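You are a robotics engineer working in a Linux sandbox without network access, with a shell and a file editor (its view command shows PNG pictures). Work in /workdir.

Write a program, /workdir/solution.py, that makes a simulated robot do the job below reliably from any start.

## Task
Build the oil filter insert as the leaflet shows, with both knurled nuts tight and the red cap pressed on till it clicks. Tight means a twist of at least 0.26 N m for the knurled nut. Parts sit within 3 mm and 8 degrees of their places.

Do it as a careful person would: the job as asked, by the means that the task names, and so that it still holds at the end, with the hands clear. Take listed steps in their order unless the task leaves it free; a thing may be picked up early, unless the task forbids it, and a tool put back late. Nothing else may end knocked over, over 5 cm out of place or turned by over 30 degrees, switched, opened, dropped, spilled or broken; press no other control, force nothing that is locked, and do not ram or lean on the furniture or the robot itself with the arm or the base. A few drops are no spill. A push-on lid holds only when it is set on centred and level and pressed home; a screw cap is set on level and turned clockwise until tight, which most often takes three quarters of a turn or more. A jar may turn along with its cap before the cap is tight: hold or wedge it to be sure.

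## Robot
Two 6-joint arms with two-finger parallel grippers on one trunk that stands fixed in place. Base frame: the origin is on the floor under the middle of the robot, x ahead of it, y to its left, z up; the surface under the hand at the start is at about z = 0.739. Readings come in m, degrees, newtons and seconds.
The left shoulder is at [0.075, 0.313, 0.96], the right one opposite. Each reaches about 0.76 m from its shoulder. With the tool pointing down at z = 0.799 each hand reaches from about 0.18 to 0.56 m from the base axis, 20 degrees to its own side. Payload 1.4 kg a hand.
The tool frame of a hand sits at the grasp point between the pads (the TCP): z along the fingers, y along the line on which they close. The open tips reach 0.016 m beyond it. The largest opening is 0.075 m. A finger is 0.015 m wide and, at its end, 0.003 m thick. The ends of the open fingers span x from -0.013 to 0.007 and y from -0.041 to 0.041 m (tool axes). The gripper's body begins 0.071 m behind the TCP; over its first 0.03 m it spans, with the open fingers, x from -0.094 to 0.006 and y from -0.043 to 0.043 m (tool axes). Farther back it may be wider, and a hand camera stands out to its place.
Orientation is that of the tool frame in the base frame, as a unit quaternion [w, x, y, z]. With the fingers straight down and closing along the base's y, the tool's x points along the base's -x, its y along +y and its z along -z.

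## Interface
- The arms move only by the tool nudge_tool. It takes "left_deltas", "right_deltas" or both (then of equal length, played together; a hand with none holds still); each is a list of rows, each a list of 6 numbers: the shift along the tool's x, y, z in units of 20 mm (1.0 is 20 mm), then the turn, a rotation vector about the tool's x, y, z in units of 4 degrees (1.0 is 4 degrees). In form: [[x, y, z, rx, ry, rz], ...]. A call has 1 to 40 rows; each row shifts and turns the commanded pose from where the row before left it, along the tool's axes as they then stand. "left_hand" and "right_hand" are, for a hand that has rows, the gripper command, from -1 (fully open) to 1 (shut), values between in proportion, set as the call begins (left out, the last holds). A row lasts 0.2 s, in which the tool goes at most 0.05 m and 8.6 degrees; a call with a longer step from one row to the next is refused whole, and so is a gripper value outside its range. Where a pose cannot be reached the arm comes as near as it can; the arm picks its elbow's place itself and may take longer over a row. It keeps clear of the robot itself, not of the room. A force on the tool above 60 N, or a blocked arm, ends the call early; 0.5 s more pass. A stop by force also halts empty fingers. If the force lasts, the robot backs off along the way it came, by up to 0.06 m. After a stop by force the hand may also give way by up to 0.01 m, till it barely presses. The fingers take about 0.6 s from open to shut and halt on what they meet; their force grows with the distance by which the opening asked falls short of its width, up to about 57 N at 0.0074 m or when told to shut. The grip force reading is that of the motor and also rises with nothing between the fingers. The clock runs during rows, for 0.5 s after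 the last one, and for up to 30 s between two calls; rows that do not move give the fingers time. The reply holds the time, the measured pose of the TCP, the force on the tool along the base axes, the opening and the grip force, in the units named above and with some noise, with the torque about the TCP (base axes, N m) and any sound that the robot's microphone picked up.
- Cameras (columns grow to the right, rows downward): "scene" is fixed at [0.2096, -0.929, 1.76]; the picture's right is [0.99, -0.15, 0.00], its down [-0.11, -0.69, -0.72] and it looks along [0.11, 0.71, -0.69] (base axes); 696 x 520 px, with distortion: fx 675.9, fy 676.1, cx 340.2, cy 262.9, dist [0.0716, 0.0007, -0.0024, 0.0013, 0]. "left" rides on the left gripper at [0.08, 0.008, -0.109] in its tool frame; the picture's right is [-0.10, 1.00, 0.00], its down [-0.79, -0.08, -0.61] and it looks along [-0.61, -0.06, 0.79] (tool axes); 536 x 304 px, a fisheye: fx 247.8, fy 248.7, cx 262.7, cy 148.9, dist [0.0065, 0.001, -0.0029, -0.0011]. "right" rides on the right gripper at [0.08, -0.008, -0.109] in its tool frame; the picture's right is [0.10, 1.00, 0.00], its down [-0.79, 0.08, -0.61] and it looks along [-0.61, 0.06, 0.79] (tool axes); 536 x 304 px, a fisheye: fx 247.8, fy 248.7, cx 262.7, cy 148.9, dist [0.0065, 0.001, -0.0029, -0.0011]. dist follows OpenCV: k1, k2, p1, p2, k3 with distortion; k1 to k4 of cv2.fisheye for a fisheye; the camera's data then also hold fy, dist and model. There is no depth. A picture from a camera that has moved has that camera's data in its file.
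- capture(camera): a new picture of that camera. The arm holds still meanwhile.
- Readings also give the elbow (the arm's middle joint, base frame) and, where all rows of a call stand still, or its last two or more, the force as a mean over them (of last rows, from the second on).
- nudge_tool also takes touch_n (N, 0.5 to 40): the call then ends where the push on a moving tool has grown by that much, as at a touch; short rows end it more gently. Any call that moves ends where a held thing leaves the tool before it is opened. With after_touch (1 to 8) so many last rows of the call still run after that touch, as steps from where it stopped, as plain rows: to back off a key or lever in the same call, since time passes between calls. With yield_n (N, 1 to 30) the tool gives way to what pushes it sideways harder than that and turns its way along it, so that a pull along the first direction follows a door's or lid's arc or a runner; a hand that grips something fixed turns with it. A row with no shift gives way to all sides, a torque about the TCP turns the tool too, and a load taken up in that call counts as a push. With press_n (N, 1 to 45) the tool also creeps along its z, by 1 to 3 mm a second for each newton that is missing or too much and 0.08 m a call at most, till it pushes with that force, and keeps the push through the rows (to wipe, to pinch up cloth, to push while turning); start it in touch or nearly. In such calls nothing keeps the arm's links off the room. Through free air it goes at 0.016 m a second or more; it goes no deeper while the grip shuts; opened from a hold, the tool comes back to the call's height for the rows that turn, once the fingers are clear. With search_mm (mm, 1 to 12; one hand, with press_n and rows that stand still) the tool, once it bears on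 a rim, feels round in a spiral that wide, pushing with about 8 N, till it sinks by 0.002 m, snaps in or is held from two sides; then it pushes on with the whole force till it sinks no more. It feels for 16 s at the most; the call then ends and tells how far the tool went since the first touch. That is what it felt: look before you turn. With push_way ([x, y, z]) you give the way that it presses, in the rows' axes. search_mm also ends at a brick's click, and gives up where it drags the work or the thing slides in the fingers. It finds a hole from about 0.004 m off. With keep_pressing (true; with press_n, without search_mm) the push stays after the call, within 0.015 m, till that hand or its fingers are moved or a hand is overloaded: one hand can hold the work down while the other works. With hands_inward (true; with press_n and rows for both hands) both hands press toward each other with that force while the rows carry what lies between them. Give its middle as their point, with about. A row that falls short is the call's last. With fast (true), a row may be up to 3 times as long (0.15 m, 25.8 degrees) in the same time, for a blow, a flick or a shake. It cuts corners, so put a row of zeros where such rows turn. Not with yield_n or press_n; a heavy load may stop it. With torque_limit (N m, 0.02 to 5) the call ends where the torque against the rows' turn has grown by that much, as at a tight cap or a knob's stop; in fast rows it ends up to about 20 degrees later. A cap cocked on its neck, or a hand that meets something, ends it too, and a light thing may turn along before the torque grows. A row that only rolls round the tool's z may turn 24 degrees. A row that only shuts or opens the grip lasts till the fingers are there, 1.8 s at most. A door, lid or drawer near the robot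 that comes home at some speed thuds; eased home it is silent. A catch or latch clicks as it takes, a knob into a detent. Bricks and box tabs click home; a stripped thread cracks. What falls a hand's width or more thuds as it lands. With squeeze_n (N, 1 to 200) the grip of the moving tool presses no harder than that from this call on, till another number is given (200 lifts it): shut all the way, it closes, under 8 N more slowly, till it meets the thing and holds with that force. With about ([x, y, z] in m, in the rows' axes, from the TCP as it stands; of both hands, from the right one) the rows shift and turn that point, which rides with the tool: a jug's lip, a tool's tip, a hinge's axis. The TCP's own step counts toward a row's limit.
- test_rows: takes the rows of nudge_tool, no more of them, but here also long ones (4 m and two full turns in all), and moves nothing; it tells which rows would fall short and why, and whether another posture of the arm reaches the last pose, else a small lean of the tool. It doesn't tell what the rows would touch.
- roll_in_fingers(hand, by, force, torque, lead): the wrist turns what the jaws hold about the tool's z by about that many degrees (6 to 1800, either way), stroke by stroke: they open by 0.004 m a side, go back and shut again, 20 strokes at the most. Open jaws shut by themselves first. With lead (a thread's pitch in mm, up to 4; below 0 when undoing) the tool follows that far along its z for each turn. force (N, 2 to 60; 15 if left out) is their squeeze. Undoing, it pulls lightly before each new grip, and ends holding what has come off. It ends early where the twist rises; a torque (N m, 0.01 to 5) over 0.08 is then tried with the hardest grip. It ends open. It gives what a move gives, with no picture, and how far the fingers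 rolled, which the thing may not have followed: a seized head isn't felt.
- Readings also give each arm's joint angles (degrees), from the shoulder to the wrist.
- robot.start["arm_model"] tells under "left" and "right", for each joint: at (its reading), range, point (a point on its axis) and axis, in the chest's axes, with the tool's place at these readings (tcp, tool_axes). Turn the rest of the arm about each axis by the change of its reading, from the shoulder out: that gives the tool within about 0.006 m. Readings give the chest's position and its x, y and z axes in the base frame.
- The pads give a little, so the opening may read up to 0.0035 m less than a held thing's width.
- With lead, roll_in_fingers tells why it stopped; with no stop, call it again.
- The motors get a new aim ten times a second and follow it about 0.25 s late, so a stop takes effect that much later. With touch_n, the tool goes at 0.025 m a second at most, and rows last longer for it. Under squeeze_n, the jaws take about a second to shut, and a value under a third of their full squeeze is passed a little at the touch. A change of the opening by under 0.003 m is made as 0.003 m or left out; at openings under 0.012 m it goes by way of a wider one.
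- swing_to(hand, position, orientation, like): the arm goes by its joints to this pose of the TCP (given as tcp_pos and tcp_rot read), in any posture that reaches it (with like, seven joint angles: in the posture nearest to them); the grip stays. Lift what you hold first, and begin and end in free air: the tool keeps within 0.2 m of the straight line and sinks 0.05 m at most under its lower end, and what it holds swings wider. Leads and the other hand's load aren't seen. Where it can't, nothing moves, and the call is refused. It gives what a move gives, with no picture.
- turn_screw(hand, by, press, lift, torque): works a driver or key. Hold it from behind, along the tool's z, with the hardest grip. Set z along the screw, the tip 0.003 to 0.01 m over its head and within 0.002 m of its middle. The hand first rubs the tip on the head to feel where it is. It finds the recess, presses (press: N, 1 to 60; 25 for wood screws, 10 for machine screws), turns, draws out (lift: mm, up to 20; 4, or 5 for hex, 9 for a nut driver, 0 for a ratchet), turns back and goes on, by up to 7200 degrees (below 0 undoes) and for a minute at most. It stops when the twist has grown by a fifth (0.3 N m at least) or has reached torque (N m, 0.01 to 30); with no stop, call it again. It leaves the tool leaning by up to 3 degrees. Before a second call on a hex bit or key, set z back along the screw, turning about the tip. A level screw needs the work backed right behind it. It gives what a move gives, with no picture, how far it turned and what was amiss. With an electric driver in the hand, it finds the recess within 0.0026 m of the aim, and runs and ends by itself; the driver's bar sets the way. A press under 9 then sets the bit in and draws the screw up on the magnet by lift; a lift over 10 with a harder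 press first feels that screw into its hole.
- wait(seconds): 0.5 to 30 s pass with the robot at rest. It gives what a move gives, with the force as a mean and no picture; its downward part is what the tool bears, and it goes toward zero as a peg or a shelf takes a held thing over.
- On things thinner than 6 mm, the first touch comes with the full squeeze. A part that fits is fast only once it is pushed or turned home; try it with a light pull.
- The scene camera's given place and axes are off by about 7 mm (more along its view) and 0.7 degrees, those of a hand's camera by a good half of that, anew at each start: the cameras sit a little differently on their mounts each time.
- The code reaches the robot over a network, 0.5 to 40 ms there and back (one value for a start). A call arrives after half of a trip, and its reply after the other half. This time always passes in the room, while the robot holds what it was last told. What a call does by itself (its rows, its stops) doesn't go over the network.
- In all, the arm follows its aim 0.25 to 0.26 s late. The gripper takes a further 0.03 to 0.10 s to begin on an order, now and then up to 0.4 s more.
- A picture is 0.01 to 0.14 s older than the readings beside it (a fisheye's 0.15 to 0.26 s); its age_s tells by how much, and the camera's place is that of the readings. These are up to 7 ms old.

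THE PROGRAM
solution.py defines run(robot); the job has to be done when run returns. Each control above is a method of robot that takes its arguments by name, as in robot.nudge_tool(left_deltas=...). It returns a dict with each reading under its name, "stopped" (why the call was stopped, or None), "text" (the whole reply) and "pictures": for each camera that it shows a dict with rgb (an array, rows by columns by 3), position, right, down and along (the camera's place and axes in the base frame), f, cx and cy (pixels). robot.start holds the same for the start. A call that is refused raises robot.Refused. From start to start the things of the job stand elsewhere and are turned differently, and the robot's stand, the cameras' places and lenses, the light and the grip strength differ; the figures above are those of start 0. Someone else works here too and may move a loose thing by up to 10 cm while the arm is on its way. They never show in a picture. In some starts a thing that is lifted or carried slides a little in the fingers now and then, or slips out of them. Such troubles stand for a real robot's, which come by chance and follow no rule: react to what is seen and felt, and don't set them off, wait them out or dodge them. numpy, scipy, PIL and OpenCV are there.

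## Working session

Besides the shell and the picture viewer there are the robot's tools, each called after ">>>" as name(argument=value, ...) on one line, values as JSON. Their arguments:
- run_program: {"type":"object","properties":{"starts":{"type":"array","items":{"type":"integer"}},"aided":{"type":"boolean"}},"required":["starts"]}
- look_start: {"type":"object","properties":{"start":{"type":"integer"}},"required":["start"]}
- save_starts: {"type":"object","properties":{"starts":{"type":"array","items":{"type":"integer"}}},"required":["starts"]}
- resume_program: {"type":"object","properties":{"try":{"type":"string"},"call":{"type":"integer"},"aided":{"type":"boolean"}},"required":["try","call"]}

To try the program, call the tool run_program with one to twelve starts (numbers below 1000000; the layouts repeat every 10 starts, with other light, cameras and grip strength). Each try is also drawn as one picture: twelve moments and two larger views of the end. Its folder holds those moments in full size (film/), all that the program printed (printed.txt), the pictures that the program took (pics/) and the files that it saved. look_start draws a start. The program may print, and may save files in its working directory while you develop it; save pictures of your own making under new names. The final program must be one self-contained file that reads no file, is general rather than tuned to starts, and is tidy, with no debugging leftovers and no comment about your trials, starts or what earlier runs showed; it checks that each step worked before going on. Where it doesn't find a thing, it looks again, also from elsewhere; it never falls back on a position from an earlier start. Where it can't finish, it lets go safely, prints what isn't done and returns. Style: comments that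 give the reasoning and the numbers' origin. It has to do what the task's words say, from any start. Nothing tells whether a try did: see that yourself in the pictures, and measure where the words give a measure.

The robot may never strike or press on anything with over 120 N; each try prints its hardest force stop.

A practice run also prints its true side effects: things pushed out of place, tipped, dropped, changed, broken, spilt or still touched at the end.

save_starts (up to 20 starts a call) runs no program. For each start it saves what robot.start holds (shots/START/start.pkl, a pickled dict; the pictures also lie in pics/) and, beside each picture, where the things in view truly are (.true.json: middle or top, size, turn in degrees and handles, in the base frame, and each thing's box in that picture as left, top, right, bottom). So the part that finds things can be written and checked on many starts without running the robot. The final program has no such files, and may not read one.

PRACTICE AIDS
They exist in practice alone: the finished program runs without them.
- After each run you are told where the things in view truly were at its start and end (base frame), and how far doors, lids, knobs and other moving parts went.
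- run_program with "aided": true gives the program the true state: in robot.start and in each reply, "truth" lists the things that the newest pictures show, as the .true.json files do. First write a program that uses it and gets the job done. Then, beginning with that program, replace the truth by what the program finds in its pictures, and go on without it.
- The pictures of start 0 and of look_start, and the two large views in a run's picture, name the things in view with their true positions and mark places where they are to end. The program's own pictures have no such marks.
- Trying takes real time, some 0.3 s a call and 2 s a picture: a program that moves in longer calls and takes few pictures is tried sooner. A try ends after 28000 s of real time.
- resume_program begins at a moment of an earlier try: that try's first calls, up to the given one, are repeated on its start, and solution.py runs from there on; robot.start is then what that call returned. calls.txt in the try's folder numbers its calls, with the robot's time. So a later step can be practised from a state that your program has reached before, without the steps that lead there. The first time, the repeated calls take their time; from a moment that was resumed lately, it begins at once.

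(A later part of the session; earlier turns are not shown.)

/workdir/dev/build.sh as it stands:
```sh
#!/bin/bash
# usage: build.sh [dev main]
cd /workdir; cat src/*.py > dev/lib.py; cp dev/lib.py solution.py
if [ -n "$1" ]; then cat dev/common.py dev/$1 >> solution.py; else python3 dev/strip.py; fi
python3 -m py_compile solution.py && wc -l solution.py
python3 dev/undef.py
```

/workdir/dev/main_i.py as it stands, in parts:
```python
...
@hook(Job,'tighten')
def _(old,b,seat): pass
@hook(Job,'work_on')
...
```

```bash
cd /workdir; cat src/h_bench.py
```

```text
# ---------------------------------------------------------------- the bench as the robot knows it

WORK_AREA = ((-0.25, -0.47), (0.29, 0.495))  # the part of the bench that belongs to this job
SEEN = 0.5  # a thing that is there shows 0.65 to 0.9 of its outline, and chance edges up to 0.4
TINTED = 0.45  # about halfway from grey to the hue of a part that has one
NEAR = [1.2 * MM, 1.2 * MM, 0.5 * MM]  # how far a thing may seem to be off when it is seen anew from near by


def level_shifts(most):
    side = np.arange(-most, most + 1e-6, 0.5 * MM)
    return grid(side, side, [0.0])


def clearest(views, outline_of, thing):
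    """The four views that show the most of a thing from the nearest."""
    return sorted(views, key=lambda view: -len(outline_of(view, thing.T)) / norm(view.eye - thing.middle) ** 2)[:4]


class Bench:
    """Both arms, what they have found on the bench, and the ways of looking at it."""
    FIRST_GUESS = np.array([0.53, 0.03, 0.737])  # the middle of the bench's work area, in the robot's frame
    # Until the bench has been looked over, the hands stay short of its back and above all of it:
    # the tallest part in its rack is 0.167 high.
    UNSEEN = np.vstack([post((0, 0), 2.0, 0.2), post((0.6, 0), 0, 0.5, (0.5, 2))])

    def __init__(self, robot):
        self.rng = np.random.default_rng(0)
        self.arms = [Arm(robot, name, self.FIRST_GUESS) for name in ("left", "right")]
        self.fixed = [Thing(BASE, np.eye(4)), Thing(BASE_FOOT, np.eye(4))]
        self.fixed += [Thing(ROD, upright([*place, DISC_TOP])) for place in ROD_PLACES]
        # A seat on the base or a slot in a rack is filled when it is among the things.
        self.seats = [Thing(shape, upright([*place, foot * MM]), depth * MM, mouth * MM)
                      for shape, places, foot, depth, mouth in STEPS for place in places]
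        self.things, self.slots, self.views = list(self.fixed), [], []
        self.fences = self.UNSEEN

    def other(self, arm):
        return self.arms[arm is self.arms[0]]

    def posts(self, arm, without=()):
        stand = arm.model.stand
        # The robot's own platform is 0.24 x 0.84 m and ends 0.067 m under the shoulders.
        platform = post(point(stand, [-0.02, -0.3 * arm.side, 0]), 20 * MM, stand[2, 3] - 0.05,
                        (0.12, 0.42), yaw_of(stand))
        # The shaft stands loose in its bush and leaps if it is brushed, so it is given a wider berth.
        berth = np.array([0, 0, 0, 0, 0, 3, 3]) * MM
        return np.vstack([platform, self.fences] + [t.shape.posts(t.T) + berth * (t.shape is SHAFT)
                                                    for t in self.standing(without)])

    def standing(self, without=()):
        return [t for t in self.things if t not in without and all(t is not arm.held for arm in self.arms)]

    def space(self, arm, without=()):
        return Space(arm, self.posts(arm, without), self.other(arm))

    def go(self, arm, goal, opening=None):
        """Takes the arm to a posture. The fingers change to opening at whichever end has room."""
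        space = self.space(arm)
        early = opening if opening and space.clearance(arm.q, opening) > 10 * MM else None
        corners = space.route(goal, early or arm.width, self.rng)
        if corners is None:
            raise Trouble(f"the {arm.name} arm finds no clear way")
        arm.follow(corners, opening=early)
        if opening != early:
            arm.rest(3, opening=opening)

    def outlooks(self, arm, low, high, count=4000):
        """Postures with the tool between the corners low and high, turned in many ways."""
        place = self.rng.uniform(low, high, (count, 3))
        away = place - arm.model.stand[:3, 3]
        swing, lean, roll = self.rng.uniform([-60, 0, -50], [60, 65, 50], (count, 3)).T * DEG
        R = attitude(np.arctan2(away[:, 1], away[:, 0]) + swing, lean) @ turn(2, roll)
        q, room = arm.model.joints(pose(place, R))
        return q[room > 4 * DEG]

    def roomy(self, arm, q):
        return q[self.space(arm).clearance(q, OPEN) > 20 * MM]

    def in_sight(self, arm, q, points, border=12):
        """Which points the hand's camera would have in its picture at each posture, and from how far."""
        lens = View(arm.first_picture, np.eye(4), hand_blockers(arm.width, arm.model.mount))
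        seen = apply(inv(arm.model.camera(q)), points)
        sight = lens.framed(lens.pixels(seen), border)
        sight[sight] = lens.sees(seen[sight])
        return sight, norm(seen, axis=-1)

    def columns(self, without=()):
        """All that can hide something from a camera."""
        held = [Thing(arm.held.shape, arm.carried) for arm in self.arms if arm.held and arm.held not in without]
        return np.vstack([t.shape.columns(shifted(t.T, -2 * MM * EZ), MM) for t in self.standing(without) + held])

    def sight_base(self, arm, view):
        """Improves the arm's model, and with it the view's pose, where the view shows the base."""
        prior, columns = arm.model.base_belief(arm.q), self.columns()
        doubt = np.sqrt(np.diag(np.linalg.inv(prior)))[:3].max()
        start = coarse_base(view, min(3 * doubt + 6 * MM, 0.18)) if doubt > 2 * MM else np.eye(4)
        fit = Fit([view], lambda v, T: BASE.outline(v, T, carry_columns(T, columns)), np.eye(4), prior, start,
                  (7, 5, 3, 2, 1.5, 1.5) if doubt > 2 * MM else (3, 2, 1.5, 1.5))
        if fit.count < 60 or fit.support < 0.6:
            return False
        arm.model.add_base(arm.q, view.T, fit)
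        view.T = arm.model.camera(arm.q)
        return True

    def sight_fingers(self, arm, views):
        """The fingers in the hand's own pictures tell how its camera sits."""
        own = [View(view.picture, arm.model.mount) for view in views]
        outline = lambda view, T: carried(T, finger_outline(arm.width))
        side = np.arange(-12, 13) * MM
        start, _ = best_pose(own[:3], outline, np.eye(4), pose(grid(side, side, side[::2])))
        fit = Fit(own, outline, np.eye(4), belief(6 * MM, 0.6 * DEG), start)
        if fit.support < 0.5:
            raise Trouble(f"the {arm.name} camera does not show the fingers")
        arm.model.add_fingers(arm.model.mount, fit)

    def calibrate(self, arm, wanted=9):
        """Looks at the base from the postures that tell the most about the arm."""
        views = []
        for _ in range(3 * wanted):
            # Until the base has been seen, its place is in doubt by a hand's width.
            rim = ring(80 * MM, 8, DISC_TOP) * (1 if views else [1.6, 2, 1])
            q = self.outlooks(arm, [-0.3, -0.35, 0.23], [0.06, 0.35, 0.36], 20000)
            eye = arm.model.camera(q)[:, :3, 3] - DISC_TOP * EZ
            q = q[(norm(eye, axis=1) < 0.43) & (eye[:, 2] > 0.58 * norm(eye, axis=1))]
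            q = self.roomy(arm, q[np.argsort(-self.in_sight(arm, q, rim)[0].sum(1))[:80]])
            q = q[:50 if views else 1]
            gain = [arm.model.news(posture) - stride(posture, arm.q) for posture in q]
            self.go(arm, q[np.argmax(gain)])
            view = arm.look()
            if self.sight_base(arm, view):
                views.append((arm.q, view))
            if len(views) == wanted:
                break
        else:
            raise Trouble(f"the {arm.name} camera does not find the base")
        self.sight_fingers(arm, [view for _, view in views])
        for q, view in views:
            view.T = arm.model.camera(q)
            self.views.append(view)

    def survey(self, arm, spots, times=2, most=8):
        """Takes pictures until each of the spots has been seen that many times from near by."""
        seen = np.zeros(len(spots))
        for view in self.views:
            seen += view.sees(spots, self.columns()) & (norm(spots - view.eye, axis=1) < 0.45)
        low, high = spots[:, 1].min() - 0.1, spots[:, 1].max() + 0.1
        q = self.roomy(arm, self.outlooks(arm, [-0.32, low, 0.23], [0.08, high, 0.34]))
        sight, far = self.in_sight(arm, q, spots)
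        sight &= (far < 0.45) & (arm.model.camera(q)[:, 2:3, 3] - spots[:, 2] > 0.55 * far)
        eyes = arm.model.camera(q)[:, :3, 3]
        for _ in range(most):
            gain = sight @ np.maximum(times - seen, 0) ** 2
            if gain.max() < 0.02 * len(spots):
                break
            best = np.argmax(gain * (1 - 0.3 * stride(q, arm.q)))
            self.go(arm, q[best])
            view = arm.look()
            self.sight_base(arm, view)
            self.views.append(view)
            seen += sight[best] & view.sees(spots, self.columns())
            sight[norm(eyes - eyes[best], axis=1) < 60 * MM] = False

    def locate(self, thing, views, shifts, spread):
        """Fits a thing that is where it was noted, or at one of the shifts, give or take spread."""
        shape, columns = thing.shape, self.columns([thing])
        outline = lambda view, T: shape.outline(view, T, columns)
        views = clearest(views, outline, thing)
        starts = best_pose(views, outline, thing.T, shifted(thing.T, shifts))[0], thing.T
        prior = belief(spread, [2e-3, 2e-3, 5 * DEG if shape.period or abs(thing.T[2, 2]) < 0.9 else 1e-4])
        there, here = (Fit(views, outline, start, prior, windows=(3, 2, 1.5, 1.5)) for start in starts)
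        return here if here.support > there.support + 0.03 else there

    def lacking(self, shape):
        return KIT[shape] - sum(thing.shape is shape for thing in self.things)

    def find(self, shape, zone=WORK_AREA):
        """Adds to the things those lacking of this shape that stand upright in the zone."""
        columns = self.columns()
        face = shape.edges[abs(shape.edges[:, 2] - shape.face) < MM]
        yaws = np.arange(0, shape.period + 1e-6, 2 * MM / norm(face[:, :2], axis=1).max())
        on_bench = belief([3 * MM, 3 * MM, 0.3 * MM], [1e-4, 1e-4, 3 * DEG if shape.period else 1e-4])
        chart, fits = Chart(self.views, *zone, shape.face, columns), []
        spots, hue = shape.paint or (face[:, :3], np.zeros(3))
        score = lambda T: chart.edges_met(carried(T, face)) + chart.painted(apply(T, spots), hue)
        for T in chart.peaks(score, yaws, KIT[shape] + 5, max(shape.radius / 2, 8 * MM)):
            near = [view for view in self.views if norm(view.eye - T[:3, 3]) < 0.5]
            fit = Fit(near, lambda v, T: shape.outline(v, T, columns), T, on_bench, windows=(3, 2, 1.5))
            if fit.support > SEEN and shape.tint(near, fit.T, columns) > TINTED:
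                fits.append(fit)
        for fit in sorted(fits, key=lambda fit: -fit.support):
            if self.lacking(shape) > 0 and self.elbow_room(Thing(shape, fit.T)) > -6 * MM:
                note('found ' + shape.name[:4], np.r_[fit.T[:3, 3], 0, 0, 0], int(fit.support * 100))
                self.things.append(Thing(shape, fit.T))

    def guesses(self, shape, views, low, high, earlier=()):
        """Where the edges that no known thing accounts for suggest a part of this shape: pairs of
        a support and a thing, the likeliest first."""
        for view in views:
            edges = np.vstack([t.shape.outline(view, t.T, self.columns([t])) for t in self.standing()])
            dashes = view.pixels(edges[:, None, :3] + edges[:, None, 3:6] * [[-2.5 * MM], [2.5 * MM]])
            view.novel = cv2.polylines(np.ones(view.size[::-1], np.uint8), np.int32(dashes.round()), False, 0, 2)
        posts = np.vstack([t.shape.posts(t.T) for t in self.standing()])
        search = Search(views, low, high, posts, self.fences, self.columns())
        weighed = [self.weigh(Thing(shape, T), views, propped) for rest in shape.rests for propped in (0, 1)
                   for T in search.poses(shape, rest, propped, self.rng)]
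        weighed += [self.weigh(guess, views, 1) for guess in earlier]
        return [guess[1:] for guess in sorted(weighed, key=lambda guess: -guess[0])]

    def weigh(self, guess, views, propped):
        """Fits a guess to the views. Returns how far it stands out from chance, its support and the thing."""
        shape, columns = guess.shape, self.columns()

        def outline(view, T):
            edges = shape.outline(view, T, columns)
            return edges[sample(view.novel, view.pixels(edges[:, :3])) > 0]

        views, T = clearest(views, outline, guess), guess.T
        prior = belief(2 * MM, [(2 + 6 * propped) * DEG] * 2 + [2 * DEG if shape.period else 1e-4], T[:3, :3])
        # The rim, by which it was guessed, tells little about a slide along the axis or a spin round it.
        slides, spins = np.outer(np.arange(-8, 8.1, 0.5) * MM, EZ), turn(2, np.arange(0, shape.period + 1e-6, DEG))
        changes = np.vstack([pose(slides), pose(R=spins)])
        for windows in ((6, 3), (3, 2)):
            T = Fit(views, outline, best_pose(views, outline, T, T @ changes)[0], prior, windows=windows).T
        # Each view is a pixel or so off in its own way.
        fits = [Fit([view], outline, T, 16 * prior, windows=(2, 1.5)) for view in views]
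        count = sum(fit.count for fit in fits) + 5
        support = sum(fit.support * fit.count for fit in fits) / count * (shape.tint(views, T, columns) > TINTED)
        # Chance edges support a third of an outline, and more where a prop leaves the pose freer.
        return (support - 0.33 - 0.1 * propped) * np.sqrt(count), support, Thing(shape, T)

    def seek(self, shape):
        """Examines the three spots where a fallen part most likely is; tells if it was found."""
        tried = []
        for _, guess in self.guesses(shape, self.views, *WORK_AREA):
            if len(tried) < 3 and all(norm(guess.middle - middle) > 30 * MM for middle in tried):
                if self.examine(guess):
                    return True
                tried.append(guess.middle)
        return False

    def examine(self, guess):
        """Looks closely for a part about where it is guessed to be, and adds it to the things if it is there."""
        self.things = self.standing([guess]) + [guess]
        views, reach = self.close_views(guess), guess.shape.height / 4 + 15 * MM
        self.things.remove(guess)
        support, thing = self.guesses(guess.shape, views, *guess.middle[:2] + [[-reach], [reach]], [guess])[0]
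        note('sought ' + thing.shape.name[:4], np.r_[thing.middle, 0, 0, 0], round(lean_of(thing.T) / DEG), int(support * 100), '')
        if support > SEEN:
            self.things.append(Thing(thing.shape, thing.T, self.depth_of(thing)))
        return support > SEEN

    def depth_of(self, thing):
        """How far a thing has to rise to be clear of those among which it has fallen."""
        rises = np.arange(0, 0.16, 0.01)
        return rises[np.argmax([self.elbow_room(Thing(thing.shape, shifted(thing.T, (rise + FREE) * EZ))) > 5 * MM
                                for rise in rises])]

    def close_views(self, thing, count=3):
        """Pictures of a thing from near by and from several sides."""
        arm, columns = self.arms[int(thing.middle[1] < 0)], self.columns([thing])
        self.stand_aside(self.other(arm))
        marks = apply(thing.T, np.outer([0, 0.5, 1], thing.shape.height * EZ))
        low = [*thing.middle[:2] - [0.22, 0.15], marks[:, 2].max() + 0.07]
        q = self.outlooks(arm, low, np.add(low, [0.3, 0.3, 0.12]), 20000)
        sight, far = self.in_sight(arm, q, marks, 30)
        eyes, views = arm.model.camera(q)[:, :3, 3], []
        free = [~pierces(0 * eyes + mark, eyes - mark, columns).any(1) for mark in marks]
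        merit = (sight & np.transpose(free)).sum(1) - 10 * far.mean(1)
        best = np.argsort(-merit)[:600]
        q, eyes, merit = q[best], eyes[best], merit[best] - 10 * (self.space(arm).clearance(q[best], OPEN) < 20 * MM)
        for _ in range(count):
            self.go(arm, q[merit.argmax()])
            views.append(arm.look())
            self.sight_base(arm, views[-1])
            merit = merit - 1.5 * np.exp(-(norm(eyes - views[-1].eye, axis=1) / 0.1) ** 2)
        return views

    def elbow_room(self, thing):
        """The least gap between a thing and all others."""
        posts = np.vstack([self.fences] + [t.shape.posts(t.T) for t in self.standing([thing])])
        balls = thing.shape.balls
        return post_gaps(apply(thing.T[None], balls[:, :3]), balls[:, 3], posts).min()

    def check_seats(self, step):
        """Notes which seats are filled, up to those of the step's shape. What is under a part that
        is there cannot have left; a part that sits too high counts as a loose one."""
        self.things = self.fixed + [seat for seat in self.seats if seat in self.things or seat.shape is step]
        there = []
        for seat in self.things[:len(self.fixed) - 1:-1]:
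            if any(norm((other.place - seat.place)[:2]) < other.shape.radius for other in there):
                there.append(seat)
                continue
            fit = self.locate(seat, self.views, np.outer(np.arange(-10 * MM, seat.depth + 3 * MM, MM), EZ), MM)
            note('seat ' + seat.shape.name[:4], offset(fit.T, seat.T), int(fit.support * 100))
            high = fit.T[2, 3] - seat.place[2]
            if fit.support > SEEN and seat.shape is CAP:
                self.raise_top(high)
            if fit.support > SEEN and fit.T[2, 3] - seat.place[2] < 4 * MM:
                there.append(seat)
                continue
            self.things.remove(seat)
            if fit.support > SEEN:
                self.things.append(Thing(seat.shape, fit.T, seat.depth - high))

    def raise_top(self, rise):
        """The seats of gear and cap ride on the shaft, which may leap and stick in the plate."""
        for seat in self.seats[-2:]:
            seat.T = shifted(seat.T, rise * EZ)

    def sight_square(self, view):
        """Sees how the loose shaft is turned, and whether it sticks 9 mm high, for the gear's seat."""
        plate, gear = (next(seat for seat in self.seats if seat.shape is shape) for shape in (PLATE, GEAR))
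        hub = point(self.locate(plate, [view], level_shifts(3 * MM), NEAR).T, PLATE.height * EZ)
        held = self.columns(self.standing())

        def outline(view, T):
            edges, pin = carried(T, SQUARE), np.r_[point(T, 15 * MM * EZ), EZ, 9.5 * MM, 2.5 * MM]
            facing = ((view.eye - edges[:, :3]) * edges[:, 6:9]).sum(1) > 0
            return edges[facing & view.sees(edges[:, :3], np.vstack([held, pin]))]

        prior = belief([0.4 * MM, 0.4 * MM, 0.2 * MM], [1e-4, 1e-4, 3 * DEG])
        starts = [upright(hub + rise * MM * EZ, yaw_of(gear.T) + yaw * DEG)
                  for rise, yaw in grid([0.5, 9.5], np.arange(-42, 43, 6))]
        fit = max((Fit([view], outline, T, prior, windows=(2, 1.5)) for T in starts), key=lambda fit: fit.support)
        note('square', offset(fit.T, gear.T), round(offset(fit.T, gear.T)[5] / DEG), int(fit.support * 100))
        self.raise_top(fit.T[2, 3] - gear.place[2])
        gear.T = fit.T

    def check_slots(self):
        self.slots = [Thing(shape, rack.T @ pose(np.array(place) * MM), depth * MM)
                      for rack in self.things for shape, place, depth in STOWAGE.get(rack.shape, ())]
        likely = [slot for slot in self.slots if self.lacking(slot.shape) > 0]
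        self.things += likely
        for slot in likely:
            fit = self.locate(slot, self.views, level_shifts(2 * MM), MM)
            note('slot ' + slot.shape.name[:4], offset(fit.T, slot.T), int(fit.support * 100))
            if fit.support < SEEN:
                self.things.remove(slot)

    def find_leaflet(self):
        """The white leaflet is about 0.42 x 0.3 m and leans back; a flight of steps covers it."""
        foot, columns = line_edge(-0.21 * EY, 0.21 * EY, -EX), self.columns()
        chart = Chart(self.views, (0.04, -0.45), (0.3, 0.45), 0, columns)
        T = chart.peaks(lambda T: chart.edges_met(carried(T, foot)), np.arange(-25, 25, 0.4) * DEG, 1, 0.05)[0]
        shift, lean = grid(np.arange(150, 280) * MM, np.arange(15, 45, 0.5) * DEG).T
        sides = []
        for out in (EY, -EY):
            edge = line_edge(0 * EZ, 0.12 * EZ, out, -1)
            outline = lambda view, T: carried(T, edge)[view.sees(apply(T, edge[:, :3]), columns)]
            sides.append(best_pose(self.views, outline, T @ pose(0.21 * out, turn(1, 30 * DEG)),
                                   T @ pose(np.outer(shift, out), turn(1, lean)))[0])
        sheet, half = np.mean(sides, 0), norm(offset(*sides)[:3]) / 2
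        note('leaflet', offset(T, T), *lean_of(np.array(sides)) / DEG, half * 2e3)
        steps = [post(point(sheet, z * EZ) + 0.2 * T[:3, 0], 0, (z + 0.035) * sheet[2, 2], (0.2, half), yaw_of(T))
                 for z in np.arange(10) * 0.035]
        # Left and right of the work area lie the things of other jobs, the taller ones toward the back.
        (_, right), (_, left) = WORK_AREA
        self.fences = np.vstack(steps + [post((x, y), 0, top, (0.25, 0.3))
                                         for y in (right - 0.28, left + 0.31) for x, top in ((0, 0.04), (0.31, 0.15))])

    def take_stock(self, step):
        """Notes anew all that the views show: on the base, in the racks and loose on the bench."""
        self.check_seats(step)
        if step is None:
            self.find_leaflet()
        self.find(RACK)
        self.find(HOLDER)
        self.check_slots()
        for shape in (PLATE, GEAR, BUSH, NUT, CAP):
            if self.lacking(shape) > 0:
                self.find(shape)

    def look_around(self, step=None):
        """Looks over the whole work area, and again from elsewhere while something is lacking."""
        for times in (2, 4):
            for arm in self.arms:
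                self.stand_aside(self.other(arm))
                self.survey(arm, grid(np.arange(-0.24, 0.17, 0.04), np.arange(0, 0.5, 0.04) * arm.side, [0.015]), times)
            known = np.array([thing.place for thing in self.things])
            self.take_stock(step)
            # From afar, a small part that has tumbled onto another face can pass for upright.
            for thing in self.standing(self.seats) if step else ():
                if len(thing.shape.rests) > 2 and norm(known - thing.place, axis=1).min() > 4 * MM:
                    self.examine(thing)
            for shape in WEIGHTS:
                while self.lacking(shape) > 0 and self.seek(shape):
                    print(f"Found a stray {shape.name}.")
            if max(map(self.lacking, KIT)) <= 0:
                break
        self.views = []

    def stand_aside(self, arm):
        place = arm.model.stand[:3, 3] * [1, 1, 0] + [0.27, 0.17 * arm.side, 0.3]
        goal = arm.model.joints(pose(place, attitude(30 * DEG * arm.side, 25 * DEG)))[0]
        if abs(goal - arm.q).max() > 3 * DEG:
            self.go(arm, goal)

    def get_ready(self):
        for arm in self.arms:
            place = arm.tool[:3, 3]
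            arm.glide(pose([*place[:2], max(place[2], 0.26)], attitude(0, 12 * DEG)), 20 * MM, opening=OPEN)
        for arm in self.arms:
            self.stand_aside(arm)
        for arm in self.arms:
            self.calibrate(arm)
            if arm is self.arms[0]:
                other = self.other(arm)
                other.model.given_stand = pose(point(arm.model.stand, other.foot - arm.foot))
                other.model.solve()
            self.stand_aside(arm)
```

```bash
cd /workdir; cat src/i_plan.py src/j_job.py; cat dev/common.py dev/main_a.py dev/strip.py
```

```text
# ---------------------------------------------------------------- choosing grasps
# A grasp is given by the height along the part, the lean from its axis, and the spin about it.

LEANS, SPINS = np.arange(-175, 181, 5) * DEG, np.arange(48) * 7.5 * DEG
WIDE, NARROW, PINCH = 6.5 * MM, 4 * MM, 3 * MM  # between open finger and part: on taking, on letting go, at least
FREE = 8 * MM  # how far above what it sat in a part begins and ends its way
BRISK = 12 * MM  # a row's step where a part slides in its seat


def grasp_poses(shape):
    """Tool poses in the part's frame (holds x leans x spins)."""
    poses, along, beside = [], np.cos(LEANS), abs(np.sin(LEANS))
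    for hold in shape.holds:
        # Near its top, a part is taken by the middle of the finger's tip; lower down, by the whole
        # pad. From the side, the tips end short of the bench on which it may lie.
        beyond = np.where(beside > 0.85, np.minimum(shape.width_at(hold) / 2 - (2 + 2 * abs(along)) * MM, 8 * MM),
                          8 * MM if hold > shape.height - 16 * MM else 14 * MM)
        tip = beyond * abs(along) + 5 * MM * beside + 2.5 * MM
        height = np.where(along > 0, np.maximum(hold, shape.floor + tip), np.minimum(hold, shape.height - tip))
        back = pose(MM * EX + np.outer(beyond - FINGERTIP[2], EZ))
        poses.append(pose(height[:, None, None] * EZ, attitude(SPINS, LEANS[:, None])) @ back[:, None])
    return np.array(poses)


def discomfort(gaps, room):
    """0 with 6 mm to spare all round and 10 degrees at each joint; about 1 for each that is used up."""
    cost = (np.clip(1 - gaps / (6 * MM), 0, None) ** 2).sum(-1) + np.clip(1 - room / (10 * DEG), 0, None) ** 2
    return np.where((gaps.min(-1) > 0.5 * MM) & (room > 0), cost, np.inf)


def rate_poses(space, tools, rise, opening, leeway=0.0):
    """The cost of each tool pose, from which the tool also has to go straight up by rise."""
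    cost = np.full(tools.shape[:-2], np.inf)
    fit = tools[..., 2, 2] < -np.cos(68 * DEG)
    q, room = space.arm.model.joints(tools[fit])
    room = np.minimum(room, space.arm.model.joints(shifted(tools[fit], rise * EZ))[1])
    fit[fit] = room > 0
    if fit.any():
        q = q[room > 0]
        # The wrist is calibrated best about its middle.
        twist = 0.04 * ((q[:, 4] - np.pi / 2) ** 2 + q[:, 5] ** 2)
        cost[fit] = discomfort(space.gaps(q, opening) + leeway, room[room > 0]) + twist
    return cost


def rate_grasps(space, thing, gap):
    """The cost of each grasp on a thing where it is, or where it is to go. At a pinch, the hand
    may brush the bench and what is low."""
    shape = thing.shape
    space = space.beside(thing)
    leeway = np.r_[space.posts[:, 6] < DISC_TOP + 5 * MM, 1, 0, 0] * 3 * MM * (gap == PINCH)
    return np.array([rate_poses(space, thing.T @ tools, thing.depth + FREE, shape.width_at(hold) + 2 * gap, leeway)
                     for hold, tools in zip(shape.holds, grasp_poses(shape))])


def best_grasp(shape, taking, leaving):
    """The cost and the index of the grasp that suits both taking and leaving a part best."""
    alike = round(2 * np.pi / shape.period) if shape.period else len(SPINS)
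    leaving = np.tile(leaving.reshape(*leaving.shape[:2], alike, -1).min(2), alike)
    # A steep hand sees the part's foot and hardly sags. A low hold gives that foot a short
    # lever, and leaves a part that slides some length to slide on.
    holds = shape.holds[:, None, None]
    cost = taking + leaving + (LEANS[:, None] - 15 * DEG) ** 2 + 4 * holds + 0.2 * (holds > shape.height - 20 * MM)
    return cost.min(), np.unravel_index(cost.argmin(), cost.shape)


def way_out(space, T, opening):
    """A pose straight behind or above T at which the open fingers are well clear of everything."""
    lengths, options = np.arange(0, 101, 5) * MM, []
    for up, back in ((1, 0), (1, 1), (0, 1), (-0.4, 1)):
        poses = shifted(T, lengths[:, None] * unit(up * EZ - back * T[:3, 2]))
        q, room = space.arm.model.joints(poses)
        gaps = space.clearance(q, opening)
        reached = np.logical_and.accumulate(room > min(room[0], 0) - 0.8 * DEG) & (lengths > 0)
        pinched = np.maximum.accumulate(np.maximum(min(gaps[0], 4 * MM) - MM - gaps, 0))
        merit = np.minimum(gaps, 15 * MM) - 0.1 * abs(lengths - 45 * MM) + 0.01 * np.minimum(room, 5 * DEG)
        options += zip((merit - 5 * pinched)[reached], poses[reached])
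    if not options:
        raise Trouble("the hand has no way out")
    return max(options, key=lambda option: option[0])[1]


# ---------------------------------------------------------------- moving parts

class Handling(Bench):
    """Takes a part from where it is and sets it in a place."""

    def __init__(self, robot):
        super().__init__(robot)
        self.tried = []  # the tool's pose at each grasp so far; where a second is needed, another is better

    def plan(self, things, seat, gaps=(WIDE, NARROW)):
        """The first move of the best way to get one of the things into the seat: thing, arm, grasp
        index and place. Where no grasp suits both ends, it is set down and taken anew in between."""
        def rate(thing, gap=gaps[0]):
            tools = thing.T @ grasp_poses(thing.shape)
            stale = sum(0.5 * np.exp(-((tools - T) ** 2 @ [4, 4, 4, 3000]).sum(-1)) for T in self.tried)
            return [stale + rate_grasps(Space(arm, self.posts(arm, [thing])), thing, gap) for arm in self.arms]

        def best_move(taking):
            moves = [(np.inf,)]
            for place, (onward, leaving) in goals.items():
                for arm, *costs in zip(self.arms, taking, leaving):
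                    cost, index = best_grasp(seat.shape, *costs)
                    moves.append((cost + onward, arm, index, place))
            return min(moves, key=lambda move: move[0])

        starts, goals, stops = {thing: rate(thing) for thing in things}, {seat: (0, rate(seat, gaps[1]))}, None
        for _ in range(4):
            thing = min(starts, key=lambda thing: best_move(starts[thing])[0])
            cost, *move = best_move(starts[thing])
            if cost < np.inf:
                return thing, *move
            stops = stops or {stop: rate(stop) for stop in self.stopovers(thing)}
            goals = {stop: (best_move(costs)[0], costs) for stop, costs in stops.items()}
        if PINCH in gaps:
            raise Trouble(f"no hand can bring a {seat.shape.name} to its place")
        return self.plan(things, seat, (PINCH, PINCH))

    def roomy_spots(self):
        """The spot with the most room in each third of the bench's near half."""
        spots = grid(np.arange(-0.18, 0.02, 0.01), np.arange(-0.39, 0.39, 0.01), [0.0]).reshape(-1, 3, 26, 3)
        posts = np.vstack([t.shape.posts(t.T) for t in self.standing()])
        return [third[post_gaps(third, np.array([60 * MM]), posts).min(1).argmax(), 0]
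                for third in spots.swapaxes(0, 1).reshape(3, -1, 1, 3)]

    def stopovers(self, thing):
        """Free places for a thing: empty slots, and every steady way of resting on the roomy spots."""
        shape = thing.shape
        # So near the bench the hand tips by 85 degrees at most; from 102 a part falls onto its side by itself.
        rests = shape.rests + [shape.resting(102 * DEG)] * bool(thing.T[2, 2] < -0.9)
        places = [Thing(shape, upright(spot, yaw) @ rest) for spot in self.roomy_spots() for rest in rests
                  for yaw in np.arange(0, 360, 45 if abs(rest[2, 2]) < 0.9 or shape.period else 360) * DEG]
        return ([slot for slot in self.slots if slot.shape is shape and slot not in self.things]
                + [place for place in places if place.middle[2] < 30 * MM and self.elbow_room(place) > 12 * MM])

    def confirm(self, arm, thing, reach):
        """Where a new picture shows the thing, which has to be within reach of where it was noted."""
        fit = self.locate(thing, [arm.look()], level_shifts(reach), NEAR)
        note('seen', offset(fit.T, thing.T), int(fit.support * 100))
        if fit.support < SEEN:
            raise Trouble(f"the {thing.shape.name} is not where it should be")
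        return fit.T

    def grasp(self, arm, thing, index):
        """Shuts the fingers on a thing where it is."""
        shape = thing.shape
        grasp, width = grasp_poses(shape)[index], shape.width_at(shape.holds[index[0]])
        self.tried.append(thing.T @ grasp)
        self.stand_aside(self.other(arm))
        room = self.space(arm, [thing]).gaps(arm.model.joints(thing.T @ grasp[None])[0], width)[0, :-3].min()
        self.go_near(arm, thing.T @ grasp, width + 2 * np.clip(room, PINCH, WIDE))
        thing.T = self.confirm(arm, thing, 8 * MM)
        arm.approach(thing.T @ grasp, (14, 5))
        note('at', offset(arm.tool, thing.T @ grasp))
        if norm(offset(arm.tool, thing.T @ grasp)[:3]) > 4.5 * MM:
            raise Trouble(f"something keeps the hand from the {shape.name}")
        arm.rest(6, opening=0)
        if abs(arm.width + 1.2 * MM - width) > 3 * MM:  # the pads give by about 1.2 mm
            raise Trouble(f"the fingers missed the {shape.name}")
        arm.held, arm.grip = thing, inv(arm.tool) @ thing.T
        arm.grip[1, 3] -= point(arm.grip, grasp[2, 3] * EZ)[1]  # the fingers centre what they hold

    def go_near(self, arm, T, opening):
        self.go(arm, arm.model.joints(way_out(self.space(arm), T, opening))[0], opening)

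    def lift(self, arm, place, step, spare=FREE):
        """Raises the held thing straight up till a picture shows that it is free of the place."""
        level = place.place[2] + place.depth + spare
        for _ in range(4):
            arm.glide(shifted(arm.target, max(level + 3 * MM - arm.carried[2, 3], 0) * EZ), step)
            self.check_grip(arm)
            if arm.carried[2, 3] > level - 3 * MM:
                return
        raise Trouble(f"the {arm.held.shape.name} does not come free")

    def check_grip(self, arm):
        """Sees how the held thing sits in the fingers. It may have slid, and swung between the pads."""
        view = arm.look()
        based = self.sight_base(arm, view)
        shape, columns = arm.held.shape, self.columns([arm.held])
        pivot = pose(inv(arm.grip)[:3, 3])
        outline = lambda view, T: shape.outline(view, T @ inv(pivot), columns)
        prior = belief([MM, 0.7 * MM, MM], np.array([0.7, 1.2, 0.7]) * DEG, arm.tool[:3, :3])
        expected = arm.carried @ pivot
        fit = Fit([view], outline, expected, prior)
        for swings in ([0], np.arange(-15, 16, 1.5)):
            slide, swing = grid(np.arange(-min(shape.height / 2, 65 * MM), 12 * MM, 0.7 * MM), swings).T
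            poses = pose(expected[:3, 3] + np.outer(slide, expected[:3, 2]),
                         arm.tool[:3, :3] @ turn(1, swing * DEG) @ arm.grip[:3, :3])
            other = Fit([view], outline, best_pose([view], outline, expected, poses)[0], prior)
            fit = other if other.support > fit.support + 0.05 else fit
        before = arm.grip
        note('grip', offset(inv(arm.tool) @ fit.T @ inv(pivot), before), int(fit.support * 100), 'B' * based)
        if fit.support < SEEN:
            raise Trouble(f"the {shape.name} does not sit right in the fingers")
        arm.grip = inv(arm.tool) @ fit.T @ inv(pivot)

    def put(self, arm, place):
        """Sets the held thing in its place. Where it does not enter, it is tried on a spiral out to 4 mm."""
        for k in range(10):
            goal = self.line_up(arm, place, turn(2, 2.4 * k)[:, 0] * np.sqrt(k) * 1.3 * MM)
            try:
                seated = self.lower(arm, goal, place)
            except Trouble:
                if arm.held:
                    self.lift(arm, place, BRISK, 30 * MM)  # what is under it may have been jolted up
                raise
            if seated:
                self.settle(arm, goal)
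                self.things.remove(arm.held)
                self.things.append(place)
                place.T, arm.held = pose(place.place, goal[:3, :3]), place
                return
            self.lift(arm, place, BRISK)
        raise Trouble(f"the {place.shape.name} does not go in")

    def line_up(self, arm, place, shift):
        """Brings the held thing over its place, and anew if pictures from there call for another pose."""
        for _ in range(3):
            goal, noted = self.bring(arm, shifted(place.T, shift), place.depth), place.T
            planned = goal @ inv(arm.grip)
            self.check_grip(arm)
            if place.shape is GEAR and place in self.seats:
                self.sight_square(arm.look())
            goal = moved(goal, offset(place.T, noted))
            change = offset(goal @ inv(arm.grip), planned)
            if norm(change[:3]) < 3 * MM and norm(change[3:]) < 2.5 * DEG:
                break
        return goal

    def bring(self, arm, T, depth):
        """Carries the held thing to above T, or a like pose that suits the hand better; returns that."""
        shape = arm.held.shape
        goals = T @ pose(R=turn(2, np.arange(0, 2 * np.pi - 1e-6, shape.period or 5 * DEG)))
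        tools = goals @ inv(arm.grip)
        space = Space(arm, self.posts(arm), loaded=False)
        cost = rate_poses(space, tools, depth + FREE, arm.width + 2 * NARROW, 3 * MM)
        if cost.min() == np.inf:
            raise Trouble(f"the {shape.name} is held so that it cannot be set in")
        # It arrives as high as the arm reaches, in case it has slid on the way.
        q, room = arm.model.joints(shifted(tools[cost.argmin()], np.outer(depth + FREE + np.arange(0, 25, 4) * MM, EZ)))
        self.go(arm, q[room >= min(room[0], 2 * DEG)][-1])
        return goals[cost.argmin()]

    def lower(self, arm, goal, place):
        """Lets the held thing down to goal, and tells if it got there. A short first stride shows
        whether it enters. All strides are brisk, since the loose shaft leaps if it is scraped for long."""
        above = lambda height: shifted(goal, height * EZ) @ inv(arm.grip)
        level = lambda: arm.carried[2, 3] - goal[2, 3]
        arm.approach(above(place.mouth + 3 * MM), ((place.depth - place.mouth) / MM + 6, 4, 2), EZ)
        note('hover', offset(arm.carried, goal))
        weight, aimed = arm.load, place.mouth - 9 * MM
        while True:
            expected = max(min(level() - 6 * MM, place.mouth - 4 * MM), 3 * MM)
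            arm.glide(above(aimed if aimed > 4 * MM else -2 * MM), BRISK)
            if level() > expected:
                # A light push helps it over a chamfer or past friction, but not past a flat rim.
                note('caught', offset(arm.carried, goal))
                arm.glide(above(level() - 2 * MM), BRISK)
                arm.bear(weight - 3, 2)
                arm.load = weight
            if not 3 * MM < level() <= expected:
                break
            aimed = level() - 2 * BRISK
        if 4 * MM < level() < place.mouth - 4 * MM:
            self.check_grip(arm)  # it may have slid down ahead of the fingers
        note('end', offset(arm.carried, goal))
        return level() < 6 * MM  # no seat has a ledge that low

    def settle(self, arm, goal):
        """Hands the weight over to the seat, or the soft wrist would spring up, and sets the thing
        straight: a tall one that is let go a degree off plumb rocks and may jump out."""
        arm.bear(0, 2)
        aim = pose(arm.carried[:3, 3] - MM * EZ, goal[:3, :3])
        arm.glide(aim @ inv(arm.grip), BRISK)
        for _ in range(5):
            askew = np.cross(arm.carried[:3, 2], goal[:3, 2])
            say(' askew %.2f' % (norm(askew) / DEG), end='')
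            if norm(askew) * arm.held.shape.height < 0.6 * MM:
                break
            aim = moved(aim, np.r_[0, 0, 0, 0.7 * askew])
            arm.glide(aim @ inv(arm.grip))

    def let_go(self, arm):
        """Lets the held thing go, and sees that it stays in its place, or how it comes to lie on the bench."""
        thing, arm.held = arm.held, None
        self.withdraw(arm)
        if thing.depth:
            self.confirm(arm, thing, 2 * MM)
        elif not self.examine(thing):
            raise Trouble(f"the {thing.shape.name} has rolled off")

    def withdraw(self, arm):
        """Opens the fingers, if they are shut, and takes the hand a little way off."""
        if arm.load:
            arm.bear(0, 3)
        if arm.opening == 0:
            arm.rest(4, opening=min(arm.width + 2 * NARROW + 2 * MM, OPEN))
        arm.glide(way_out(self.space(arm), arm.tool, arm.opening))

    def set_aside(self, arm):
        """Lets the held thing down on a roomy spot just as it hangs. It has to be looked for anew."""
        stand = arm.model.stand[:3, 3]
        spot = min(self.roomy_spots(), key=lambda spot: abs(spot[1] - stand[1]))
        T = pose(spot, attitude(np.arctan2(spot[1] - stand[1], spot[0] - stand[0]), 20 * DEG))
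        centres, radii = arm.balls(arm.model.joints(T)[0], arm.width)
        T = shifted(T, -(centres[:, 2] - radii).min() * EZ)
        self.go(arm, arm.model.joints(shifted(T, 30 * MM * EZ))[0])
        arm.glide(T, 4 * MM)
        self.things.remove(arm.held)
        arm.held = None
        self.withdraw(arm)

    def free_hands(self):
        """Puts back what a hand holds, and takes both hands off the work."""
        for arm in self.arms:
            if arm.held:
                with contextlib.suppress(Trouble):
                    if arm.held not in self.seats:
                        self.put(arm, arm.held)
                    self.let_go(arm)
            if arm.held:
                self.set_aside(arm)
            elif self.space(arm).clearance(arm.q, arm.width) < 8 * MM:
                self.withdraw(arm)

import sys,pickle,time,copy,traceback; sys.path.insert(0,'/workdir/dev')
import ck
from rec import Rec
np.set_printoptions(precision=1,suppress=True,linewidth=200)
SC=np.r_[[1e3]*3,[1/DEG]*3]
LOG=open('log.txt','w');SHOTS=open('shots.bin','wb');PRESS=0;JOB=[None]
def say(*a,end='\n'): print(*a,end=end,file=LOG,flush=True)
def note(tag,d,*more): say(' '+tag,','.join('%.1f'%x for x in (d*SC)[:3]),*more,end='')
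def NUTYAW(arm): return ''
def hook(cls,name):
    def deco(f):
        old=getattr(cls,name);setattr(cls,name,lambda *a,**k:f(old,*a,**k))
    return deco
def checkpoint(b,name='ck'): ck.dump(b.__dict__,'%s%d.pkl'%(name,b.arms[0].robot.n),globals())
@hook(Arm,'look')
def _(old,a):
    v=old(a);b=JOB[0]
    ck.dump(dict(n=a.robot.n,arm=a.name,view=v,T0=v.T,tool=a.tool,width=a.width,things=[(t.shape,next((x.carried for x in b.arms if x.held is t),t.T)) for t in b.things],k=b.things.index(a.held) if a.held else None,truth=a.robot.log[-1][3].get('truth')),SHOTS,globals());return v
@hook(Job,'work_on')
def _(old,b,seat): checkpoint(b);old(b,seat);say()
@hook(Job,'take_stock')
def _(old,b,step):
    checkpoint(b,'st');say(b.arms[0].robot.n,'stock',len(b.views),end='');old(b,step);say(' lacking',[s.name for s in KIT if b.lacking(s)])
@hook(Job,'free_hands')
def _(old,b): checkpoint(b,'tr');old(b)
@hook(Job,'__init__')
def _(old,b,robot):
    JOB[0]=b
    if robot.n:
        b.__dict__=ck.load(RESUME,globals(),robot);skip=['get_ready']+['look_around']*('/st' not in RESUME)
        b.__dict__.setdefault('tried',[])
        for a in b.arms: a.read(robot.start)
        for k in skip:
            def once(*a,k=k,old=getattr(Job,k)):
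                setattr(Job,k,old)
                if k=='look_around' and '/tr' in RESUME: b.free_hands();b.look_around((b.to_do() or b.seats[-1:])[0].shape)
            setattr(Job,k,once)
    else: old(b,robot)
RESUME='/workdir/runs/'+open('/workdir/tmp/resume.txt').read().strip()+'.pkl'
real_run=run
def run(robot):
    robot=Rec(robot,int(RESUME.split('/')[-1][2:-4]) if robot.start.get('clock',9)>1 else 0)
    try: real_run(robot)
    except KeyboardInterrupt: pass
    finally: pickle.dump(robot.log,open('log.pkl','wb'))
PRESS=0
import re
s=open('/workdir/dev/lib.py').read()
s=re.sub(r'(?m)^ *(note\(|say\(|before = arm\.grip).*\n','',s).replace('based = self','self').replace(' and force > PRESS','')
open('/workdir/solution.py','w').write(s)
print('long lines',[i+1 for i,l in enumerate(s.split('\n')) if len(l)>120])
```

```bash
cd /workdir; rm -rf tmp/src_ctx13; cp -r src tmp/src_ctx13; sed -i 's/^def _(old,b,seat): pass/def _(old,b,seat): b.fast.append(seat);seat.T=upright([*seat.place[:2],PLATE_TOP+6*MM])/' dev/main_i.py; head -8 dev/main_i.py; cat tmp/resume.txt; dev/build.sh main_i.py; cat dev/lg.py; df -h /workdir | tail -1; free -m
```

```text
# drop experiment
import os
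RNG=np.random.default_rng(int.from_bytes(os.urandom(4),'little'))
P={BUSH:.5,SHAFT:.35,CANDLE:.15,TUBE:.25,PLATE:.3,NUT:.35,GEAR:.35,CAP:.7};FUSE=[None];TRIED=[];FAILS=collections.Counter()
@hook(Job,'tighten')
def _(old,b,seat): b.fast.append(seat);seat.T=upright([*seat.place[:2],PLATE_TOP+6*MM])
@hook(Job,'work_on')
def _(old,b,seat):
049_start46/ck109
2240 solution.py
ATTR? fit any 1713
import sys,re
keep=False
for r in sys.argv[1:]:
    print('==',r)
    for l in open('/workdir/runs/%s/log.txt'%r):
        if re.match(r'\d+ stock',l) or ' stock ' in l:
            l=re.sub(r' (seat|slot|found) .{3,4} \S+ \d+','',l);l=re.sub(r' leaflet( \S+){4}','',l)
            if l.strip().endswith('[]') and len(l)<30: continue
        elif not re.search('TROUBLE|DROP|sought|STOPOVER|GIVEUP|caught',l) and not keep: continue
        keep='sought' in l and 'askew' not in l
        print(re.sub(r' askew \S+','',l.strip())[:330])
/dev/vda        252G   15G   67G  18% /
               total        used        free      shared  buff/cache   available
Mem:            3984         364        3244          13         629        3619
Swap:              0           0           0
```

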